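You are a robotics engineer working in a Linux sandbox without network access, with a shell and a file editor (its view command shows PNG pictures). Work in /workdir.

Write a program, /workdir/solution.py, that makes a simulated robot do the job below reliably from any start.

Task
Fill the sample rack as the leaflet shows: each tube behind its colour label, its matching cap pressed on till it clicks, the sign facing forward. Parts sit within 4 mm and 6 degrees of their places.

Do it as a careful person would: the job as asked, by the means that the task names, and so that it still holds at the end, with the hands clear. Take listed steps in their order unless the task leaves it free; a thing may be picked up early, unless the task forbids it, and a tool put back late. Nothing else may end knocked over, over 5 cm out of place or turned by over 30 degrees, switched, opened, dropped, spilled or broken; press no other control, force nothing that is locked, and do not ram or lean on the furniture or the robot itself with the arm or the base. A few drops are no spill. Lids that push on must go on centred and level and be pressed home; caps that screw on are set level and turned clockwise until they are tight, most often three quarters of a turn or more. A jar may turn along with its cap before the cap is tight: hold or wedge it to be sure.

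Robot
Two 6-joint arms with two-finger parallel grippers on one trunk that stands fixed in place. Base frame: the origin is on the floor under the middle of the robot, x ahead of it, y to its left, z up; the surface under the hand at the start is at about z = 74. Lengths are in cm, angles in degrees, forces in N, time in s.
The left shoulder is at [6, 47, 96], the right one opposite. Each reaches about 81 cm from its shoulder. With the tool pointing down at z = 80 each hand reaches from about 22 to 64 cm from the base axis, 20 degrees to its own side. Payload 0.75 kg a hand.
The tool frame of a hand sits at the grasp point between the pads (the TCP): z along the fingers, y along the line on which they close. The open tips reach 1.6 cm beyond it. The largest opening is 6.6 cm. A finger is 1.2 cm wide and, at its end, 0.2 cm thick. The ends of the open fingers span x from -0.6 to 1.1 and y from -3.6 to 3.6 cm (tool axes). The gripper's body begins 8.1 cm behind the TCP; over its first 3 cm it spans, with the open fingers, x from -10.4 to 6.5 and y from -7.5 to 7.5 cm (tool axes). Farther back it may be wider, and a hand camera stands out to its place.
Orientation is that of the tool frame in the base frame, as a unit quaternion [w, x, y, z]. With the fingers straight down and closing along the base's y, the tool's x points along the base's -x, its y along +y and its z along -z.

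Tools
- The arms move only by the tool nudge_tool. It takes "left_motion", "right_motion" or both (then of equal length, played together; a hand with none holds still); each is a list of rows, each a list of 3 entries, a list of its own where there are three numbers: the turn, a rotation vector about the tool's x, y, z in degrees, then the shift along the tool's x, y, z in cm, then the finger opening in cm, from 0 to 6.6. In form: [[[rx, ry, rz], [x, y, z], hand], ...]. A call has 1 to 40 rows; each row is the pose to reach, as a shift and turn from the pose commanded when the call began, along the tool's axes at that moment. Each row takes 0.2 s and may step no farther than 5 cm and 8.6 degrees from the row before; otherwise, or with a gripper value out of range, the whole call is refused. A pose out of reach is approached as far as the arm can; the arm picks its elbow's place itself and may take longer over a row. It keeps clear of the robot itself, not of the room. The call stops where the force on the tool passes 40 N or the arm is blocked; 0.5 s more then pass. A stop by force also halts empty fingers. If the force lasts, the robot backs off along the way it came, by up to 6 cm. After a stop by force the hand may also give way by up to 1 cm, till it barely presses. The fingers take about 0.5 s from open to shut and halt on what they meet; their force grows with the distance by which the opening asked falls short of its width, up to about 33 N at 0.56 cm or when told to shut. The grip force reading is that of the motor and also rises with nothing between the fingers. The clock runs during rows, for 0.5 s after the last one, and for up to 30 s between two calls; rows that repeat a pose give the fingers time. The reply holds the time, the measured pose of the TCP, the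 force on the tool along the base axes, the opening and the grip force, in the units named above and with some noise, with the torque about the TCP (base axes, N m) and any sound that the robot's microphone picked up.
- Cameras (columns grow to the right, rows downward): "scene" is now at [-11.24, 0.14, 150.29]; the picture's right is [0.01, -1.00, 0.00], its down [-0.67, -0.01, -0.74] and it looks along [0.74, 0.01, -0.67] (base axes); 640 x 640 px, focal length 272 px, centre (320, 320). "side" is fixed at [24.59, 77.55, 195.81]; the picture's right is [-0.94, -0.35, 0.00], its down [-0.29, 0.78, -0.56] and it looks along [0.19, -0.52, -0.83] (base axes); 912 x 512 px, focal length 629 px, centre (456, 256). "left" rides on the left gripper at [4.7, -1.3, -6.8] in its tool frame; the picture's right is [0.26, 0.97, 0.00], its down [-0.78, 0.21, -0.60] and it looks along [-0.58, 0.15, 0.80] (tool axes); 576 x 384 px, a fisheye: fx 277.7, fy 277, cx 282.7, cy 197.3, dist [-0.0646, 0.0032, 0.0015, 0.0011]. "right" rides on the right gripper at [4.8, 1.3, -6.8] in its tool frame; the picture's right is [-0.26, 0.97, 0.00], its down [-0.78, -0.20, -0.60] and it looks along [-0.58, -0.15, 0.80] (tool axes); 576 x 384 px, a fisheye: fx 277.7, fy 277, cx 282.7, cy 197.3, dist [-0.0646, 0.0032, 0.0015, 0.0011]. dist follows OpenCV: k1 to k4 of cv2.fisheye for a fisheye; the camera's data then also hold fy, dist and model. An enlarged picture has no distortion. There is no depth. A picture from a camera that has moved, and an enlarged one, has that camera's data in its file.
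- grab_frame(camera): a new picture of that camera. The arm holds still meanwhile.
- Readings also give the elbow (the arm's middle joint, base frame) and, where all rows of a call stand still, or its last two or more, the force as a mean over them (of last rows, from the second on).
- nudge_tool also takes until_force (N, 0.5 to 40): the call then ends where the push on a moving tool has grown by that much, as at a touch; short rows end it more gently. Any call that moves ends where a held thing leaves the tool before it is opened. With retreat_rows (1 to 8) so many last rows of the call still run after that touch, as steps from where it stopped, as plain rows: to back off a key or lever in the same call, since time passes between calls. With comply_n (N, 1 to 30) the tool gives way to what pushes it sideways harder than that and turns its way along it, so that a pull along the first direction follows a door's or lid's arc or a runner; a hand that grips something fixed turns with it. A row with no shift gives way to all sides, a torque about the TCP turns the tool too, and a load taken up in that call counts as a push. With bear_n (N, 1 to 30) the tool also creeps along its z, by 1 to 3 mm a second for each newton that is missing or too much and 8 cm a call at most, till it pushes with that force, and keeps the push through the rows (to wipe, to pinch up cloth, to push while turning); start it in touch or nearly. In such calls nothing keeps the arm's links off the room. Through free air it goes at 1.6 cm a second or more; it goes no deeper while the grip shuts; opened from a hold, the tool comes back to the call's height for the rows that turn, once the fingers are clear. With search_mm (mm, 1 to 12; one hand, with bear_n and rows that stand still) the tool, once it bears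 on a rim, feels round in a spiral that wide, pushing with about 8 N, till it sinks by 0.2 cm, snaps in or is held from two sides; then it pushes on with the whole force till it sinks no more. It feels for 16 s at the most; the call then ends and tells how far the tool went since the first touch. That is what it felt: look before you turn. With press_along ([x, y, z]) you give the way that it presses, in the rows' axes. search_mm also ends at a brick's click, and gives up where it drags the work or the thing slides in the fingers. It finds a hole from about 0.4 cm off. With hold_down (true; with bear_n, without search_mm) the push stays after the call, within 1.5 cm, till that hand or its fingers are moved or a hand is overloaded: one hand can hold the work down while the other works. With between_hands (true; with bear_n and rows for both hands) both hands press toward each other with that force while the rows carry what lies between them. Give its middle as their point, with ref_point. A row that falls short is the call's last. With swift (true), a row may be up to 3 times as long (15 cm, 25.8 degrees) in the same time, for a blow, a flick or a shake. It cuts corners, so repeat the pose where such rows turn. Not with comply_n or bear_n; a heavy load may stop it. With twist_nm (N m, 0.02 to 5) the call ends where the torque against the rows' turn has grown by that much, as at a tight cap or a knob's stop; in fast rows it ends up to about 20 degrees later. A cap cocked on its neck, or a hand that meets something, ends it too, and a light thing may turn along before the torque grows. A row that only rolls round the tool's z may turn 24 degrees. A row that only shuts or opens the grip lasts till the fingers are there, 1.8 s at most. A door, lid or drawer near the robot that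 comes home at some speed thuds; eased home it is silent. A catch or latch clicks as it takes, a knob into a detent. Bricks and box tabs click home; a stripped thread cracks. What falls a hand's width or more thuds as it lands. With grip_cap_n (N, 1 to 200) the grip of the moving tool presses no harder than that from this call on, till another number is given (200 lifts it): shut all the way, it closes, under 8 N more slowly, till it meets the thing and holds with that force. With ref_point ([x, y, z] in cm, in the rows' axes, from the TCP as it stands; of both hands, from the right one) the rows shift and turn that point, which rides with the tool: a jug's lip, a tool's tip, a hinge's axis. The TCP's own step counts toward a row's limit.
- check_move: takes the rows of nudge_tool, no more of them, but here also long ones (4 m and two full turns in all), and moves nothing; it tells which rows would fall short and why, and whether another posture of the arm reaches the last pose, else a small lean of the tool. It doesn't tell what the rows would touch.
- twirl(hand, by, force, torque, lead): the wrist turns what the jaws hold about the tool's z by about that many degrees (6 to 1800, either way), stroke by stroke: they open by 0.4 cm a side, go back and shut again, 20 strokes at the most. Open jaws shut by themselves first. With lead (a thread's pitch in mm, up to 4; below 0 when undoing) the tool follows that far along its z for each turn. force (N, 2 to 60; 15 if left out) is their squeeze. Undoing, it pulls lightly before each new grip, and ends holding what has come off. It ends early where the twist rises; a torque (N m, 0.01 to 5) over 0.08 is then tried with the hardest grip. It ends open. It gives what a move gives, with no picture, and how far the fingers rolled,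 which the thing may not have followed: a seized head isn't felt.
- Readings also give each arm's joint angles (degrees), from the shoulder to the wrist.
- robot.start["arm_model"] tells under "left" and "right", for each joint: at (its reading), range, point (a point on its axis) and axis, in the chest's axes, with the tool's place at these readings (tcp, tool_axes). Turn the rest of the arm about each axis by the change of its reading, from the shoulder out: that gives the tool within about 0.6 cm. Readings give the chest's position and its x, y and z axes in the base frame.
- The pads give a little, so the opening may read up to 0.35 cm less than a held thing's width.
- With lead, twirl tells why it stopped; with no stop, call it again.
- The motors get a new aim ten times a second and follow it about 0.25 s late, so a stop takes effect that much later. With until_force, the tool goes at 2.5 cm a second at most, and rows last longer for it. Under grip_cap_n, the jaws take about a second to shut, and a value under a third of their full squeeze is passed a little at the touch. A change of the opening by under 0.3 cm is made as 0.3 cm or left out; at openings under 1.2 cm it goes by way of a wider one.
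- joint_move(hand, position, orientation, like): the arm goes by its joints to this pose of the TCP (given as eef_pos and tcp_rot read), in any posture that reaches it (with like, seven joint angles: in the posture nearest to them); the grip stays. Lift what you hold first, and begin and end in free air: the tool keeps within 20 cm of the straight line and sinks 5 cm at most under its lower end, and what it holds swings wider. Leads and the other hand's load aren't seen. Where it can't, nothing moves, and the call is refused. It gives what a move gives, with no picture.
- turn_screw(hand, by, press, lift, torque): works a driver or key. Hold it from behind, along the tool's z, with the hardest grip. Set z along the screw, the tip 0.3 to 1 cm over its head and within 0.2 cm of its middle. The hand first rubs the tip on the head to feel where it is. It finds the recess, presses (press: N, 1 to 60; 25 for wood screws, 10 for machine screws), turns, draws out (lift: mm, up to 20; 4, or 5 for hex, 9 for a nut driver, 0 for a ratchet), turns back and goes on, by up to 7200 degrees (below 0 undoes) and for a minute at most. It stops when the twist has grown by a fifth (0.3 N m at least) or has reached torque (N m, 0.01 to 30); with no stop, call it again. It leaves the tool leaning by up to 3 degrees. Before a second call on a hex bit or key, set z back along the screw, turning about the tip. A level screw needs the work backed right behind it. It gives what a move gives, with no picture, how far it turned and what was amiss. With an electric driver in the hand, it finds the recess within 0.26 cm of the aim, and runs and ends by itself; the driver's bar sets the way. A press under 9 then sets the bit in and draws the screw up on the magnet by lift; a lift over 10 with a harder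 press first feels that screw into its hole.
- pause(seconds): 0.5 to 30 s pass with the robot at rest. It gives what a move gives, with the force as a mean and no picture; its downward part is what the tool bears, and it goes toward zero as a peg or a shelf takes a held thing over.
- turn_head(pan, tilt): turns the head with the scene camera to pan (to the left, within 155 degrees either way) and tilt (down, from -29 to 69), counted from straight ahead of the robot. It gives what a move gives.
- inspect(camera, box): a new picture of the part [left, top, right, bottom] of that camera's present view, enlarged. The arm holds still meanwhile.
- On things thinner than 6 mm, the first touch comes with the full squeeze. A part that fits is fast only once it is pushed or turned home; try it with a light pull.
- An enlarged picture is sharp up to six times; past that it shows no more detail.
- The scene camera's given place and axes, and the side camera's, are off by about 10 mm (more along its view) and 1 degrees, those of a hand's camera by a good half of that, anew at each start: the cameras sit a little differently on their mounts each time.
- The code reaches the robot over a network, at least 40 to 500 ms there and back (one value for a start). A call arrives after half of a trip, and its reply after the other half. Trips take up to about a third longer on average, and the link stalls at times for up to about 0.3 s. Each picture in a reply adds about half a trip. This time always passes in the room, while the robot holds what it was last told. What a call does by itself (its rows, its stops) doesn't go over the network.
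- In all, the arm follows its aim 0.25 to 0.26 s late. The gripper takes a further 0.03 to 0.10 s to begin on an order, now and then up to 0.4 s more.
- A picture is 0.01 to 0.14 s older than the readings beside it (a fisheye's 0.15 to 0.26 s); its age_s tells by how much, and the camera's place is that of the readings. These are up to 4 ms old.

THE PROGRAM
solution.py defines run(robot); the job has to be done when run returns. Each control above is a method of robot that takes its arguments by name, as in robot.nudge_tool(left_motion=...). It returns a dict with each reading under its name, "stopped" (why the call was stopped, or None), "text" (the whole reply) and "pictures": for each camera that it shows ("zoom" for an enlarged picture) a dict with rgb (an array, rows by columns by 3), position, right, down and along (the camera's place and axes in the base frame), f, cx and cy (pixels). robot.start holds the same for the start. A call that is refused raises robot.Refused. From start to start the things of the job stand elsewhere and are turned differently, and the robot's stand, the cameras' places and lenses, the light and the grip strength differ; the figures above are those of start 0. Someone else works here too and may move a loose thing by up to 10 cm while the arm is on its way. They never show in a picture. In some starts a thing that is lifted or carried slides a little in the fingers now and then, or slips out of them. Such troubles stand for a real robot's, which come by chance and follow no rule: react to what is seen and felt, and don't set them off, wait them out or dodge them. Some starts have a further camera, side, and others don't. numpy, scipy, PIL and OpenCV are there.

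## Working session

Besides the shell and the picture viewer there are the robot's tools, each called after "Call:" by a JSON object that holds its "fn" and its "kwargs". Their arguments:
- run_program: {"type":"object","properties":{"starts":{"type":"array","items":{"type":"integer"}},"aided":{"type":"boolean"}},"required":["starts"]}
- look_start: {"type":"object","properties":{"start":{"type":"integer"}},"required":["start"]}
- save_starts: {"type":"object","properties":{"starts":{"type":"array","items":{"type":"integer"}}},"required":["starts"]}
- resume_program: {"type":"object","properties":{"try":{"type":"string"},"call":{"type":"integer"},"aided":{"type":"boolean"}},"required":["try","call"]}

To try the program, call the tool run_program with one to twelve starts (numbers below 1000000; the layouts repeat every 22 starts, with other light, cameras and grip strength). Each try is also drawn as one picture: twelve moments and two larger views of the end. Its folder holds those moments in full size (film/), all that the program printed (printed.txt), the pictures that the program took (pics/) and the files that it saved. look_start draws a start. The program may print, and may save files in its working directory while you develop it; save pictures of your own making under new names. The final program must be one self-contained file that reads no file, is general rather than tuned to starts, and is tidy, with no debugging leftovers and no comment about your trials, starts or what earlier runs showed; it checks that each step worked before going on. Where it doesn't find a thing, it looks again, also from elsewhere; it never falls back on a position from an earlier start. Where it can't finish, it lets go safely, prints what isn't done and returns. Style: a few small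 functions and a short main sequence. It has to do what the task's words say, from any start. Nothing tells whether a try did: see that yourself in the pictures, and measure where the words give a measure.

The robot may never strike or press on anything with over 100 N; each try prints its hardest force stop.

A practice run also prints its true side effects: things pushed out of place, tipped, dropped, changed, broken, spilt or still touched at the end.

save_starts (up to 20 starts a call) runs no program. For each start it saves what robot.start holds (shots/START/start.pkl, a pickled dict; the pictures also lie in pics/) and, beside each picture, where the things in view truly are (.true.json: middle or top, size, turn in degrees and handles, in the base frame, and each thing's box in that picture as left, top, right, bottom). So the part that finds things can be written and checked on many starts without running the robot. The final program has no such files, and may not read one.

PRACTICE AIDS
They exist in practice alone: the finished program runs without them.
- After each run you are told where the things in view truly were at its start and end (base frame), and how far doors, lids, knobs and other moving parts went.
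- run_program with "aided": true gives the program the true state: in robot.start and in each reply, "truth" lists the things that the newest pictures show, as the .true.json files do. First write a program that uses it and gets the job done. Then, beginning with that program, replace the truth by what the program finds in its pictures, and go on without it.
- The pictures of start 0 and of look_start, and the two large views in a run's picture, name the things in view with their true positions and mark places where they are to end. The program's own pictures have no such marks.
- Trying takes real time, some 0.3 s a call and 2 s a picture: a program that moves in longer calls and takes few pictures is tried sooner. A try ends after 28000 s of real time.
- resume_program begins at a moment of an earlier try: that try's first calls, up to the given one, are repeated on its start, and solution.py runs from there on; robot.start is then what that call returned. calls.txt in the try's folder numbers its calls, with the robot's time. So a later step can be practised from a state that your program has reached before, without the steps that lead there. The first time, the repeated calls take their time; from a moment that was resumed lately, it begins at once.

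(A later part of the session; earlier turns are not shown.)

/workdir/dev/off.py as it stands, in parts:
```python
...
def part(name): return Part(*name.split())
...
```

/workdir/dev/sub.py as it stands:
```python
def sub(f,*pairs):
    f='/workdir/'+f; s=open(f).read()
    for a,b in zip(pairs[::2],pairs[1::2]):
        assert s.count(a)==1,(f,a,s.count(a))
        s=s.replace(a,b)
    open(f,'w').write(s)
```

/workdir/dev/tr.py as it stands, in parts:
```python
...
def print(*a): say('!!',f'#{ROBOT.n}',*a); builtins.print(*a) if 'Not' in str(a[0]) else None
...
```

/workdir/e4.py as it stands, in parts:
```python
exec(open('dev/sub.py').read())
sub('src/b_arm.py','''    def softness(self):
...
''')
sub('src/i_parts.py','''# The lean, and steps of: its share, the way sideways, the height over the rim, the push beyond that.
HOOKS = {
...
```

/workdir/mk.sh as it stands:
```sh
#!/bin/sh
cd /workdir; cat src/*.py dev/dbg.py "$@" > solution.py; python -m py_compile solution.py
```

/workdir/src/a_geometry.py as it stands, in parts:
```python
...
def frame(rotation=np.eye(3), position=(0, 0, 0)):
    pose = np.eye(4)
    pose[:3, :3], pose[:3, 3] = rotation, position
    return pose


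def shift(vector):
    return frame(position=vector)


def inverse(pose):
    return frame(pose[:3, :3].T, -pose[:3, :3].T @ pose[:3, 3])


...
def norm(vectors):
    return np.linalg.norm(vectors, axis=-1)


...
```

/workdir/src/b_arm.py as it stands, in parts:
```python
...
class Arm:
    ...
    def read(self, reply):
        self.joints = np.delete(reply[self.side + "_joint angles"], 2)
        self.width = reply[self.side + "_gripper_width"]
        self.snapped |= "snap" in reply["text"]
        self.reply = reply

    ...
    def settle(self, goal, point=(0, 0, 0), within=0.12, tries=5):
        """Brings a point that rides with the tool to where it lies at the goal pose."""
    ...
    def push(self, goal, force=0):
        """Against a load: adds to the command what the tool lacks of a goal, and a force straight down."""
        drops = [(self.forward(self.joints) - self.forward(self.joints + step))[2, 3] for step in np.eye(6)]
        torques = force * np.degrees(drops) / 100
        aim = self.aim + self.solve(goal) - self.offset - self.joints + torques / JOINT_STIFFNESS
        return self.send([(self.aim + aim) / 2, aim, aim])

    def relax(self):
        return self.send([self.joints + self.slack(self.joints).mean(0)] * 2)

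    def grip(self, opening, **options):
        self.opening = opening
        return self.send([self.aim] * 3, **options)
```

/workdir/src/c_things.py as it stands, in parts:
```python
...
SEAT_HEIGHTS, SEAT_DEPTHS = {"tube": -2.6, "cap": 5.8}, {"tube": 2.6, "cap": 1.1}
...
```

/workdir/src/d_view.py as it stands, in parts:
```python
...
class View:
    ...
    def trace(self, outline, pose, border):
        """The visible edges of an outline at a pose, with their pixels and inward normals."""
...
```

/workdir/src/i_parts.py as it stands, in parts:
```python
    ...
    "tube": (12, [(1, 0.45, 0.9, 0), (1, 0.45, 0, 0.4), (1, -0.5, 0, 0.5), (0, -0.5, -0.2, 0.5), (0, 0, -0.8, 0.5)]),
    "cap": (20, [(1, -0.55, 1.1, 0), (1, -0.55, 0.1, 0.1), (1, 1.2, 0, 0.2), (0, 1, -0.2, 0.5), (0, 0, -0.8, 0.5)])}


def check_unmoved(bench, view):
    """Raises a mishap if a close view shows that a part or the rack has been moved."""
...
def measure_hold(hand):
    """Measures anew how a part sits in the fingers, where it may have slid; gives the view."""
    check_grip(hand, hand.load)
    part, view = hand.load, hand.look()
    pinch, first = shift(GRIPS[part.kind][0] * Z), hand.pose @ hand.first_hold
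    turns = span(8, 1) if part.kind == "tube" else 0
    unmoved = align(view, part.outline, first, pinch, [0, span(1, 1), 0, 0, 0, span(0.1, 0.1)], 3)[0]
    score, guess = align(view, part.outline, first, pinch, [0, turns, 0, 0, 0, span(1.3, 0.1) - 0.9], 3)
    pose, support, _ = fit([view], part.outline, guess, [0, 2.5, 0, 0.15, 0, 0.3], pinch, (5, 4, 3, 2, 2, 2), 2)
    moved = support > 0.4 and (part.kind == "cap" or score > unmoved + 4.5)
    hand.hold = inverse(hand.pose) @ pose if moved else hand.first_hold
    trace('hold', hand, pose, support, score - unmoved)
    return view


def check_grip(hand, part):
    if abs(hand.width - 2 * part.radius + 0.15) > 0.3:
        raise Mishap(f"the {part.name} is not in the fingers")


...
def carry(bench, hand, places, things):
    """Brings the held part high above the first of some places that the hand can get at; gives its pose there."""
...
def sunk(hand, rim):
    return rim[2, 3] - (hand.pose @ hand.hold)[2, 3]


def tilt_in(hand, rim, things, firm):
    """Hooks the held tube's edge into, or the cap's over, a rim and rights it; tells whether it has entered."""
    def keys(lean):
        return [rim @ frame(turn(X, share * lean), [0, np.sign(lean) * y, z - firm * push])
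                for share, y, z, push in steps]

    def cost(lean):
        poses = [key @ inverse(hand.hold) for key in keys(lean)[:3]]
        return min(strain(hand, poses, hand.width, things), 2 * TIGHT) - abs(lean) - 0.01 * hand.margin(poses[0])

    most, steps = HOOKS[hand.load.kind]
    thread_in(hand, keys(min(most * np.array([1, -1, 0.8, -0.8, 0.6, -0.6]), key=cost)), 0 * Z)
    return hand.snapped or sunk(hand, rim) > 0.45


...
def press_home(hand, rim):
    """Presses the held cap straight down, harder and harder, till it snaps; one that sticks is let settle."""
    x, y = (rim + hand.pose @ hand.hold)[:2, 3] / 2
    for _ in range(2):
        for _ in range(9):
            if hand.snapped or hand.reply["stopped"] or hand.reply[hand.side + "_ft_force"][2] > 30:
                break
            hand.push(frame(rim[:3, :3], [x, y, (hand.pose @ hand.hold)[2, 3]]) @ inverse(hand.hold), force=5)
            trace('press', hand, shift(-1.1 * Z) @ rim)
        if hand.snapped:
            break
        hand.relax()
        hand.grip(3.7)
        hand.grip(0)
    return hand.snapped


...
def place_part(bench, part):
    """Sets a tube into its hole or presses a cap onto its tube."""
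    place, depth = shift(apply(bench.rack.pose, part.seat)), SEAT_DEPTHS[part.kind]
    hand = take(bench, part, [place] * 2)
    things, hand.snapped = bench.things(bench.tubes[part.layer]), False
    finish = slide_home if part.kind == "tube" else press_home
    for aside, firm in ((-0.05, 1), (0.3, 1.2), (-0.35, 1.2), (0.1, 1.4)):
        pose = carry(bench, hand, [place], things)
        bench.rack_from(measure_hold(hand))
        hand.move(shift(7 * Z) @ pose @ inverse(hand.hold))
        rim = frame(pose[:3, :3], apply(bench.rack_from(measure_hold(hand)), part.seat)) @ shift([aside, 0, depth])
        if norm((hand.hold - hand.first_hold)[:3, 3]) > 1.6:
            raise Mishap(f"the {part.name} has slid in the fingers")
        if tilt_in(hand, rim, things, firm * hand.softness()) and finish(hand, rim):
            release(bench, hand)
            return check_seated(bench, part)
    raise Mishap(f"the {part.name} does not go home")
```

```bash
cd /workdir && grep -l 'not in the fingers\|has slid\|leaves the tool\|left the' runs/0[345]*/out.txt | while read f; do echo "$f $(grep -m2 'not in the fingers\|has slid' $f | tr '\n' ' ' | cut -c1-130) => $(tail -1 $f | cut -c1-50)"; done; python - <<'E'
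import glob,re,numpy as np
zs=[]
for f in sorted(glob.glob('runs/04*/out.txt')+glob.glob('runs/05[0-2]*/out.txt')):
    prev=None
    for l in open(f):
        if ' press ' in l and 'lean' in l:
            z=float(re.findall(r'\[([^\]]*)\]',l)[0].split()[2])
            if 'snap' in l and prev is not None: zs.append(prev)
            prev=z
        elif ' in [' in l and 'lean' in l: prev=float(re.findall(r'\[([^\]]*)\]',l)[0].split()[2])
print(len(zs),np.percentile(zs,[0,1,5,50,95,100]))
E
```

```text
runs/030_start34/out.txt !! #342 the orange tube has slid in the fingers  => !! #448 Not done: orange tube, purple tube, black 
runs/035_start34/out.txt  => SLIP 56608 0.0 None 86.80717119987509 [-27.0, -42.
runs/037_start48/out.txt !! #703 the red tube has slid in the fingers  => !! #980 The rack is filled.
runs/038_start51/out.txt !! #279 the purple tube has slid in the fingers  => !! #737 The rack is filled.
runs/048_start78/out.txt  => !! #890 Not done: sign
runs/049_start78/out.txt !! #32 the sign has slid in the fingers  => !! #78 The rack is filled.
runs/050_start85/out.txt !! #233 the pink tube has slid in the fingers !! #763 the sign has slid in the fingers  => !! #806 The rack is filled.
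runs/051_start86/out.txt !! #692 the black cap is not in the fingers  => !! #910 The rack is filled.
runs/053_start111/out.txt !! #604 the pink cap is not in the fingers !! #606 the pink cap is not in the fingers  => !! #637 Not done: black tube, red tube, blue tube,
runs/053_start114/out.txt !! #616 the green cap is not in the fingers !! #621 the green cap is not in the fingers  => !! #677 Not done: black tube, red tube, blue tube,
runs/053_start118/out.txt !! #769 the blue cap is not in the fingers !! #775 the blue cap is not in the fingers  => !! #833 Not done: blue cap, yellow cap, sign
285 [-0.29  -0.2   -0.128  0.06   0.25   0.39 ]
```

```bash
cd /workdir && grep -n -B14 -A10 'black cap is not in the fingers' runs/051_start86/out.txt | cut -c1-170
```

```text
262-#657 locate yellow tube [59.35 -27.55] moved [-0.06 -0.02] sup 0.93 vs true [0.15 -0.25]
263-#660 hold r yellow tube tilt 22 w 2.54 fit [-0.34 0.05 0.03] sup 0.90 gain 0.0 true-mine [0.08 0.29 0.05] tilt 1 vs 0
264-#666 hold r yellow tube tilt 22 w 2.54 fit [-0.97 0.04 0.04] sup 0.92 gain 0.0 true-mine [-0.01 0.43 -0.21] tilt 1 vs 0
265-#666 rack [35.07 -1.81 74.10] yaw -90.3 lean 0.3 sup 0.88
266-#668 hold r yellow tube tilt 22 w 2.54 fit [-0.99 0.05 -0.04] sup 0.98 gain 0.0 true-mine [0.03 0.31 -0.15] tilt 1 vs 0
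267-#668 rack [35.07 -1.76 74.11] yaw -90.3 lean 0.2 sup 0.87
268-#675 hover [-0.15 -0.49 3.53] lean 12 true [-0.24 -0.38 3.36] tilt 12 [0.2, 0.2, -6.0]  
269-#676 in [-0.03 -0.07 1.16] lean 0 true [-0.13 -0.02 0.85] tilt 0 [2.2, 3.6, 2.5]  
270-#677 press [0.26 0.07 0.21] lean 1 true [0.12 0.13 -0.05] tilt 0 [-1.9, -5.6, 12.6]  
271-#683 seated yellow tube [0.06 0.06 0.01] sup 1.00 ([30.4, -9.6, 79.8], 0)
272-#683 == add_part black cap play [0.24 0.14 -0.10 0.11] [0.41 0.26 -0.22 0.18]
273-#686 survey 3 rack [35.23 -1.85] -90.3 true [34.90 -1.60] -90
274-#688 locate black cap [38.40 -51.44] moved [0.20 0.06] sup 1.00 vs true [0.40 -0.04]
275-#690 locate black cap [38.28 -51.31] moved [-0.13 0.13] sup 0.83 vs true [0.28 0.09]
276:!! #692 the black cap is not in the fingers
277-#696 == add_part black cap play [0.24 0.14 -0.10 0.11] [0.27 0.10 -0.14 0.15]
278-#700 survey 3 rack [35.23 -1.85] -90.3 true [34.90 -1.60] -90
279-#702 locate black cap [28.45 -51.22] moved [0.05 -0.42] sup 1.00 vs true [0.35 -0.02]
280-#704 locate black cap [28.54 -51.15] moved [0.09 0.07] sup 0.79 vs true [0.44 0.05]
281-#707 hold r black cap tilt 22 w 3.0 fit [0.02 0.03 0.11] sup 0.58 gain -0.0 true-mine [0.11 -0.38 0.09] tilt 0 vs 0
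282-#710 hold r black cap tilt 22 w 3.0 fit [0.26 0.07 0.02] sup 0.74 gain 0.0 true-mine [-0.11 0.36 -0.14] tilt 1 vs 0
283-#710 rack [35.17 -1.56 74.15] yaw -90.4 lean 0.3 sup 0.82
284-#712 hold r black cap tilt 22 w 3.0 fit [0.07 0.05 0.01] sup 0.71 gain -0.0 true-mine [-0.03 0.37 -0.19] tilt 1 vs 1
285-#712 rack [35.16 -1.83 74.16] yaw -90.5 lean 0.2 sup 0.79
286-#715 hover [0.01 -0.65 2.47] lean 20 true [-0.04 -0.66 2.21] tilt 19 [-6.6, -15.0, 0.0]  
```

```bash
cd /workdir && python - <<'E'
exec(open('dev/sub.py').read())
sub('src/i_parts.py',
'''    """Presses the held cap straight down, harder and harder, till it snaps; one that sticks is let settle."""
    x, y = (rim + hand.pose @ hand.hold)[:2, 3] / 2
    for _ in range(2):
        for _ in range(9):
            if hand.snapped or hand.reply["stopped"] or hand.reply[hand.side + "_ft_force"][2] > 30:
                break
            hand.push(frame(rim[:3, :3], [x, y, (hand.pose @ hand.hold)[2, 3]]) @ inverse(hand.hold), force=5)
            trace('press', hand, shift(-1.1 * Z) @ rim)
        if hand.snapped:
            break
        hand.relax()
        hand.grip(3.7)
        hand.grip(0)
    return hand.snapped
''','''    """Presses the held cap straight down, harder and harder, till it snaps, jams or slides in the fingers."""
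    x, y = (rim + hand.pose @ hand.hold)[:2, 3] / 2
    for _ in range(9):
        jammed = hand.reply["stopped"] or hand.reply[hand.side + "_ft_force"][2] > 32
        if hand.snapped or jammed or sunk(hand, rim) > SEAT_DEPTHS["cap"] + 0.5:
            break
        hand.push(frame(rim[:3, :3], [x, y, (hand.pose @ hand.hold)[2, 3]]) @ inverse(hand.hold), force=5)
        trace('press', hand, shift(-1.1 * Z) @ rim)
    return hand.snapped
''',
'sunk(hand, rim) > 0.45','sunk(hand, rim) > 0.58',
'''    """Measures anew how a part sits in the fingers, where it may have slid; gives the view."""
    check_grip(hand, hand.load)
''','''    """Measures anew how a part sits in the fingers, where it may have slid; gives the view."""
''',
'''    """Sets a tube into its hole or presses a cap onto its tube."""
''','''    """Sets a tube into its hole or presses a cap onto its tube; a cap that misses is to be taken anew."""
''',
'''    finish = slide_home if part.kind == "tube" else press_home
    for aside, firm in ((-0.05, 1), (0.3, 1.2), (-0.35, 1.2), (0.1, 1.4)):
        pose = carry(bench, hand, [place], things)
''','''    finish, tries = (slide_home, TRIES) if part.kind == "tube" else (press_home, [TRIES[hand.mishaps % len(TRIES)]])
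    for aside, firm in tries:
        pose = carry(bench, hand, [place], things)
        check_grip(hand, part)
''',
'''        if norm((hand.hold - hand.first_hold)[:3, 3]) > 1.6:
''','''        check_grip(hand, part)
        if norm((hand.hold - hand.first_hold)[:3, 3]) > 1.6:
''',
'''(0, 0, -0.8, 0.5)])}
''','''(0, 0, -0.8, 0.5)])}
# From try to try: how far across the lean the aim lies beside the rim's middle, and how firm the push is.
TRIES = [(-0.05, 1), (-0.2, 1.1), (0.1, 1.2), (-0.15, 1.3)]
''')
E
cat src/j_rack.py src/k_sign.py
```

```text
# ---------------------------------------------------------------- bringing the rack within reach of both arms

RACK_GOAL = frame(turn(Z, -90), [35.5, -1.5, TABLE])
FRICTION_CENTRE, GYRATION = 1.5j, 15.0
PIN = np.array([0.4, 0, -0.05])
FENCE = np.array([(x, y, TABLE) for x in (19, 70, 74, 78) for y in span(40, 4)])


def flat(points):
    """Points of the table's plane as complex numbers."""
    return points[..., 0] + 1j * points[..., 1]


def dragged(centre, heading, hole, way, length):
    """The rack's centre and heading after a finger in one of its holes has gone a length along a way."""
    lever = heading * (hole - FRICTION_CENTRE)
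    before = np.angle(lever / way)
    after = 2 * np.arctan(np.tan(before / 2) * np.exp(-abs(lever) * length / (GYRATION ** 2 + abs(lever) ** 2)))
    turned = heading * np.exp(1j * (after - before))
    return centre + heading * hole + way * length - turned * hole, turned


def gaps(centre, heading, points):
    local = (np.csingle(flat(points)) - np.csingle(centre[..., None])) / np.csingle(heading[..., None])
    return np.maximum(abs(local.real) - 15, abs(local.imag) - 7.3)


def astray(centre, heading):
    return abs(centre - flat(RACK_GOAL[:3, 3])) + 20 * abs(np.angle(heading / flat(RACK_GOAL[:3, 0])))


def rack_at(centre, heading):
    return frame(turn(Z, np.angle(heading, deg=True)), [centre.real, centre.imag, TABLE])


def pins_for(bench, hole):
    """The tool's poses, in the rack's frame, with shut fingers in a hole and the rest of the hand clear."""
    pins, points = [], bench.hands[0].points(0)
    filled = [bench.rack] + [part for part in bench.tubes + bench.caps if part.done]
    for tilt, spin in itertools.product((0, 8, 16, 24), range(0, 360, 15)):
        pin = frame(leaning(spin, tilt), hole) @ shift(-PIN)
        bulk = apply(bench.rack.pose @ pin, points[points[:, 2] < -1.6])
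        pins += [pin] * int(min(thing.distance(bulk).min() for thing in filled) > 0.6)
    return np.array(pins).reshape(-1, 4, 4)


def plan_strokes(bench, pins):
    """A beam search for few strokes that take the rack to its goal: each is a hand, a hole and the rack's poses."""
    compass, lengths = np.exp(1j * np.radians(range(0, 360, 15))), np.r_[0:4, 4:21:2]
    leans = np.array([(flat(-HAND * choice[:, :3, 2])[:, None] / compass).real.max(0, initial=-99) for choice in pins])
    holes, shoulders = flat(HOLES)[:, None, None], flat(np.array([hand.shoulder for hand in bench.hands]))
    fence = np.vstack([FENCE, apply(bench.sign.pose, bench.sign.hull(2.5))[::2],
                       apply(bench.foot.pose, bench.foot.hull())])
    parts = np.array([part.pose[:3, 3] for part in bench.tubes + bench.caps if not part.done]).reshape(-1, 3)
    centres, headings = flat(bench.rack.pose[None, :3, 3]), flat(bench.rack.pose[None, :3, 0])
    least = np.minimum(gaps(centres, headings, fence)[0] - 0.7, 3)
    plans, costs, moved = [[]], np.zeros(1), gaps(flat(RACK_GOAL[None, :3, 3]), flat(RACK_GOAL[None, :3, 0]), parts) < 6
    for _ in range(7):
        centre, heading = dragged(centres[:, None, None, None], headings[:, None, None, None],
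                                  holes, compass[:, None], lengths)
        toward = (shoulders[:, None, None, None, None] - centre) / heading - holes
        reach = abs(toward) - leans[np.arange(8)[:, None, None], np.int32(np.round(np.angle(toward, deg=True) / 15))]
        allowed = np.logical_and.accumulate((reach < 58) & (gaps(centre, heading, fence) > least).all(-1), -1)
        swept = np.logical_or.accumulate(gaps(centre, heading, parts) < 5, 3) | moved[:, None, None, None]
        cost = costs[:, None, None, None] + 0.05 * lengths + 0.5 * np.maximum.accumulate(reach - 54, -1).clip(0)
        rank = np.where(allowed & (lengths > 0), cost + 1.5 * swept.sum(-1) + astray(centre, heading), np.inf)
        order = np.unravel_index(np.argsort(rank, None)[:min(np.isfinite(rank).sum(), 4000)], rank.shape)
        cells = np.round(centre[order[1:]] / 3) + 100 * np.round(np.angle(heading[order[1:]]) * 6)
        best = tuple(index[np.sort(np.unique(cells, return_index=True)[1])[:24]] for index in order)
        plans = [plans[b] + [(h, k, list(map(rack_at, centre[b, k, w, :n + 1], heading[b, k, w, :n + 1])))]
                 for h, b, k, w, n in zip(*best)]
        centres, headings, costs, moved = centre[best[1:]], heading[best[1:]], cost[best], swept[best[1:]]
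        if not plans or astray(centres, headings).min() < 1.5:
            break
    return plans and plans[np.argmax(astray(centres, headings) < 1.5)]


def choose_stroke(bench):
    """The hand, the tool's pose in the rack's frame and the rack's poses for the next stroke, or None."""
    pins = [pins_for(bench, hole) for hole in HOLES]
    while strokes := plan_strokes(bench, pins):
        index, hole, poses = strokes[0]
        hand, covered = bench.hands[index], lattice([(-15, -7.3, 0), (15, 7.3, 0)], 5)
        bench.keep_free = np.vstack([apply(pose, covered) for *_, way in strokes for pose in way[::2]])
        for end in range(len(poses), 1, -1):
            costs = [strain(hand, [poses[0] @ pin, poses[end - 1] @ pin], 0, [bench.sign])
                     + (angle(pin[:3, 2], -Z) / 20) ** 2 for pin in pins[hole]]
            if min(costs) < TIGHT:
                return hand, pins[hole][np.argmin(costs)], poses[:end]
        pins[hole] = pins[hole][:0]
    return None


def drag(bench, hand, pin, poses):
    """Sets the shut fingers into a hole and draws the rack through some poses."""
    bench.park(*[other for other in bench.hands if other is not hand])
    hand.opening = 0
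    bench.go_above(hand, poses[0] @ pin)
    bench.rack_from(hand.look())
    hand.move(shift(5 * Z) @ poses[0] @ pin)
    rack = bench.rack_from(hand.look())
    path = [shift(apply(rack @ pin, PIN) - apply(poses[0] @ pin, PIN)) @ pose @ pin for pose in poses]
    hand.move(path[0] @ shift(-2.4 * Z), 1)
    hand.settle(path[0] @ shift(-2.4 * Z), within=0.2)
    hand.move(path[0], 0.5, free=False)
    lack = hand.pose[2, 3] - path[0][2, 3]
    trace('pin', hand, path[0])
    if lack > 0.8:
        raise Mishap("the fingers missed the rack's hole")
    for index in [*range(1, len(path)), -1]:
        risen = hand.pose[2, 3] - path[index][2, 3]
        if risen > 1.1 or hand.reply["stopped"]:
            break
        hand.push(shift(np.clip(risen, 0, 0.7) * Z) @ path[index])
        bench.set_rack(poses[index])
        trace('pin', hand, path[index])
    hand.relax()
    bench.rise(hand)


def stroke(bench, hand, pin, poses):
    """Sets aside a part that is in the rack's way, or else draws the rack one stroke toward its goal."""
    sweep = np.vstack([apply(pose, bench.rack.hull(2)) for pose in poses])
    bulk = np.vstack([apply(pose @ pin, hand.points(0)) for pose in poses])
    for part in bench.loose(bench.tubes + bench.caps):
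        needed = min(3.5, bench.rack.distance(apply(part.pose, part.hull())).min() - 0.5)
        if part.distance(sweep).min() < needed or part.distance(bulk).min() < 2:
            return set_down(bench, take(bench, part))
    drag(bench, hand, pin, poses)


def bring_rack(bench, within):
    """Looks over the table, and draws the rack toward its goal till it is near enough or can go no nearer."""
    for _ in range(40):
        bench.survey()
        trace('survey', bench)
        choice = astray(flat(bench.rack.pose[:3, 3]), flat(bench.rack.pose[:3, 0])) > within and choose_stroke(bench)
        if not choice:
            return
        stroke(bench, *choice)


# ---------------------------------------------------------------- the sign

FOOT_EDGE, SIGN_BACK, SIGN_THICKNESS = np.array([0, -2, -0.5]), np.array([0, 0.25, 9.5]), 0.5
SIGN_SEAT = SLOT - SLOT_DEPTH * Z


def sign_grip(hand, x, lean, depth=2.1):
    """The tool's pose in the sign's frame, with the fingers over its top edge and leaning along it."""
    return frame(leaning(90 - 90 * hand.sign, lean), [hand.sign * x, 0, 9.5]) @ shift([-0.2, 0, depth])


def tipping_poses(sign, grip, tip, slant):
    """The tool's way round the sign's top edge, tipping it forward with its foot into the grip, and out of the foot."""
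    def straddle(share, opening):
        """The far pad lies on the top edge."""
        top = FOOT_EDGE + turn(X, share * tip) @ (SIGN_BACK - FOOT_EDGE)
        axes = turn(X, slant + share * (tip - slant))
        return sign @ frame(axes, top) @ shift([0, -opening / 2, -9.5]) @ grip @ shift((share - 1) * 2 * Z)

    cosine, sine = np.cos(np.radians(slant)), np.sin(np.radians(slant))
    gap = (6.6 * cosine - 1.7 * sine - SIGN_THICKNESS) / (1 + cosine)
    poses = list(map(straddle, (0, 1 / 3, 2 / 3, 1, 1), (6.6 - 2 * gap, 4.8, 3.2, 1.8, SIGN_THICKNESS)))
    return [poses[0] @ shift(-5 * Z), *poses, shift(sign[:3, :3] @ turn(X, tip) @ (2.5 * Z)) @ poses[-1]]


def plan_tipping(bench):
    """The hand, its grip, and the small tip and slant that bring the sign's top edge well within reach."""
    def cost(option):
        hand, x, lean, tip, slant = option
        margin = min(map(hand.margin, tipping_poses(bench.sign.pose, sign_grip(hand, x, lean), tip, slant)))
        awkward = 2 * abs(x) + 0.05 * abs(lean - 20) + 0.4 * tip + 0.1 * slant
        return awkward + 0.3 * max(12 - margin, 0) ** 2 + hand.whim()

    options = itertools.product(bench.hands, (0, -3, 3), range(-30, 31, 10), range(0, 46, 5), range(20, 57, 6))
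    best = min(options, key=cost)
    if cost(best) > 75:
        raise Mishap("the sign is out of reach")
    trace('tipping', best[0].side, *best[1:])
    return best[0], sign_grip(*best[:3]), *best[3:]


def take_sign(bench):
    sign, (hand, grip, tip, slant) = bench.sign, plan_tipping(bench)
    above = hand.drawn_in(tipping_poses(sign.pose, grip, tip, slant)[0])
    hand.opening = 6.6
    bench.go_above(hand, above)
    hand.move(above)
    view = hand.look(FINGERS)
    guess = align(view, sign_outline, sign.pose, np.eye(4), [0, 0, span(4, 2), span(1.5, 0.3), span(1.5, 0.3), 0], 3)[1]
    pose, support, _ = fit([view], sign_outline, guess, [0.3, 0.5, 3, 1, 1, 0.3])
    trace('sign', pose, support)
    if support < 0.45:
        raise Mishap("the sign is not where it was")
    for pose, opening in zip(tipping_poses(pose, grip, tip, slant), (6.6, 6.6, 4.8, 3.2, 1.8, 0, 0)):
        hand.opening = opening
        hand.move(hand.drawn_in(pose), 0.7, free=opening > 5)
        trace('tip', hand, pose)
    if hand.width < 0.2:
        raise Mishap("the fingers missed the sign")
    hand.load, hand.hold = sign, inverse(grip)
    bench.rise(hand)


def sign_in_view(view, guess):
    """The sign's pose as the head sees it, given the plane in which it stands."""
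    pinch = shift(8 * Z)
    guess = align(view, sign_outline, guess, pinch, [0, span(36, 2), 0, span(3, 0.3), 0, span(3.9, 0.3)], 3)[1]
    pose, support, _ = fit([view], sign_outline, guess, [0, 5, 0, 1, 0, 1], pinch)
    trace('sign', pose, support)
    if support < 0.3:
        raise Mishap("the sign is not to be seen")
    return pose


def bring_sign(bench, hand, place):
    """Carries the sign high above a place and measures how it sits in the fingers; gives the head's view."""
    pose = bench.raised(hand, place @ inverse(hand.hold))
    bench.go_above(hand, pose)
    hand.move(pose)
    if not 0.2 < hand.width < 0.8:
        raise Mishap("the sign is not in the fingers")
    view = bench.head.look((pose @ hand.hold)[:3, 3] - 2.5 * Z, 22)
    hand.hold = inverse(hand.pose) @ sign_in_view(view, hand.pose @ hand.hold)
    return view


def stand_sign(bench, hand):
    """Stands the sign on the table, loose between the fingers."""
    place = frame(turn(Z, -90), [42, 34 * hand.sign, TABLE])
    bring_sign(bench, hand, place)
    hand.move(shift(0.8 * Z) @ place @ inverse(hand.hold), 1)
    hand.move(shift(-0.2 * Z) @ place @ inverse(hand.hold), 0.25, free=False)
    trace('stood', hand, place)
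    hand.relax()
    pose = frame(place[:3, :3], [*(hand.pose @ hand.hold)[:2, 3], TABLE])
    hand.grip(1.5)
    return pose


def regrip_sign(bench, hand, grip):
    pose = stand_sign(bench, hand)
    hand.move(pose @ grip, 1)
    hand.settle(pose @ grip, within=0.25)
    hand.grip(0)
    hand.hold = inverse(grip)
    trace('regrip', hand, pose)
    return pose


def slot_in(hand, seat):
    """Hooks a lower corner of the sign into the slot, slides it to the slot's end, and lowers the rest after it."""
    steps = [(14, 5, 9.2, 0.25, 0.9), (14, 5, 9.2, 0.25, -0.5), (14, 5, 9.2, -0.7, -0.6), (0, 4, 9.2, -0.35, -0.8),
             (0, 4, 10.4, -0.25, -0.9), (0, 4, 10.3, -0.25, -1.6), (0, 0, 10, -0.25, -SLOT_DEPTH - 0.1)]
    end = -hand.sign
    keys = [seat @ frame(turn(X, slant) @ turn(Y, end * dip), [end * x, y, z + SLOT_DEPTH])
            for slant, dip, x, y, z in steps]
    thread_in(hand, keys, np.array([10 * end, -0.25, 0]))


def sign_seated(bench, skew=1.2):
    """Whether the head sees the sign level and all the way down, its pale face hiding the slot but not the wall."""
    view = bench.head.look(apply(bench.rack.pose, SLOT), 22)
    seat = bench.rack_from(view) @ shift(SIGN_SEAT)
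    miss = untwist(inverse(seat) @ sign_in_view(view, seat))
    lines = apply(seat, lattice([(-9, -1.3, SLOT_DEPTH), (9, 0, SLOT_DEPTH)], 1.5))
    wall, slot = np.median(sample(view.rgb[..., 2], view.pixels(lines)).reshape(2, -1), 1)
    trace('miss', miss, round(slot / wall, 2))
    return abs(miss[1]) < skew and norm(miss[3:]) < 0.45 and slot > 1.7 * wall


def release_sign(bench, hand):
    """Opens the fingers little by little; takes the sign again unless it stays seated."""
    hand.relax()
    for opening in (0.9, 1.3, 3.2):
        hand.grip(opening)
    if sign_seated(bench):
        hand.load, bench.sign.pose, bench.sign.done = None, bench.rack.pose @ shift(SIGN_SEAT), True
    else:
        hand.grip(0)
    return bench.sign.done


def place_sign(bench):
    bench.survey()
    if not any(hand.load for hand in bench.hands):
        take_sign(bench)
    hand = next(hand for hand in bench.hands if hand.load)
    grip = sign_grip(hand, -2.8, 20, 3.1)
    for aside in (0, -0.45, 0.45):
        for place in (regrip_sign(bench, hand, grip), bench.rack.pose @ shift(SLOT)):
            view = bring_sign(bench, hand, place)
            trace('signhold', hand)
            if angle((hand.hold @ grip)[:3, 2], Z) > 8 or norm((hand.hold @ grip)[:3, 3]) > 1.5:
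                raise Mishap("the sign has slid in the fingers")
        slot_in(hand, bench.rack_from(view) @ shift(SIGN_SEAT + aside * Y))
        if sign_seated(bench, 1.6) and release_sign(bench, hand):
            return bench.rise(hand)
    raise Mishap("the sign does not go into its slot")
```

```bash
cd /workdir && python - <<'E'
import glob,re,numpy as np
zs=[];ns=[]
for f in sorted(glob.glob('runs/04*/out.txt')+glob.glob('runs/05[0-3]*/out.txt')):
    prev=None;n=0
    for l in open(f):
        if (' press ' in l or ' in [' in l) and 'lean' in l:
            F=float(re.findall(r'\[([^\]]*,[^\]]*)\]',l)[0].split(',')[2])
            n=0 if ' in [' in l else n+1
            if 'snap' in l and n: zs.append(prev); ns.append(n)
            prev=F
print(len(zs),np.percentile(zs,[0,50,90,95,99,100]),np.bincount(ns))
E
./mk.sh dev/tr.py
```

```text
348 [ 5.3   12.9   16.3   16.965 18.6   18.8  ] [  0  42 165  52  86   2   0   0   1]
```

```bash
cd /workdir && sed -i 's/_ft_force"\]\[2\] > 32/_ft_force"][2] > 28/' src/i_parts.py && ./mk.sh dev/tr.py && cp -r src src_054 && grep -n '> 28' src/i_parts.py
```

```text
170:        jammed = hand.reply["stopped"] or hand.reply[hand.side + "_ft_force"][2] > 28
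```

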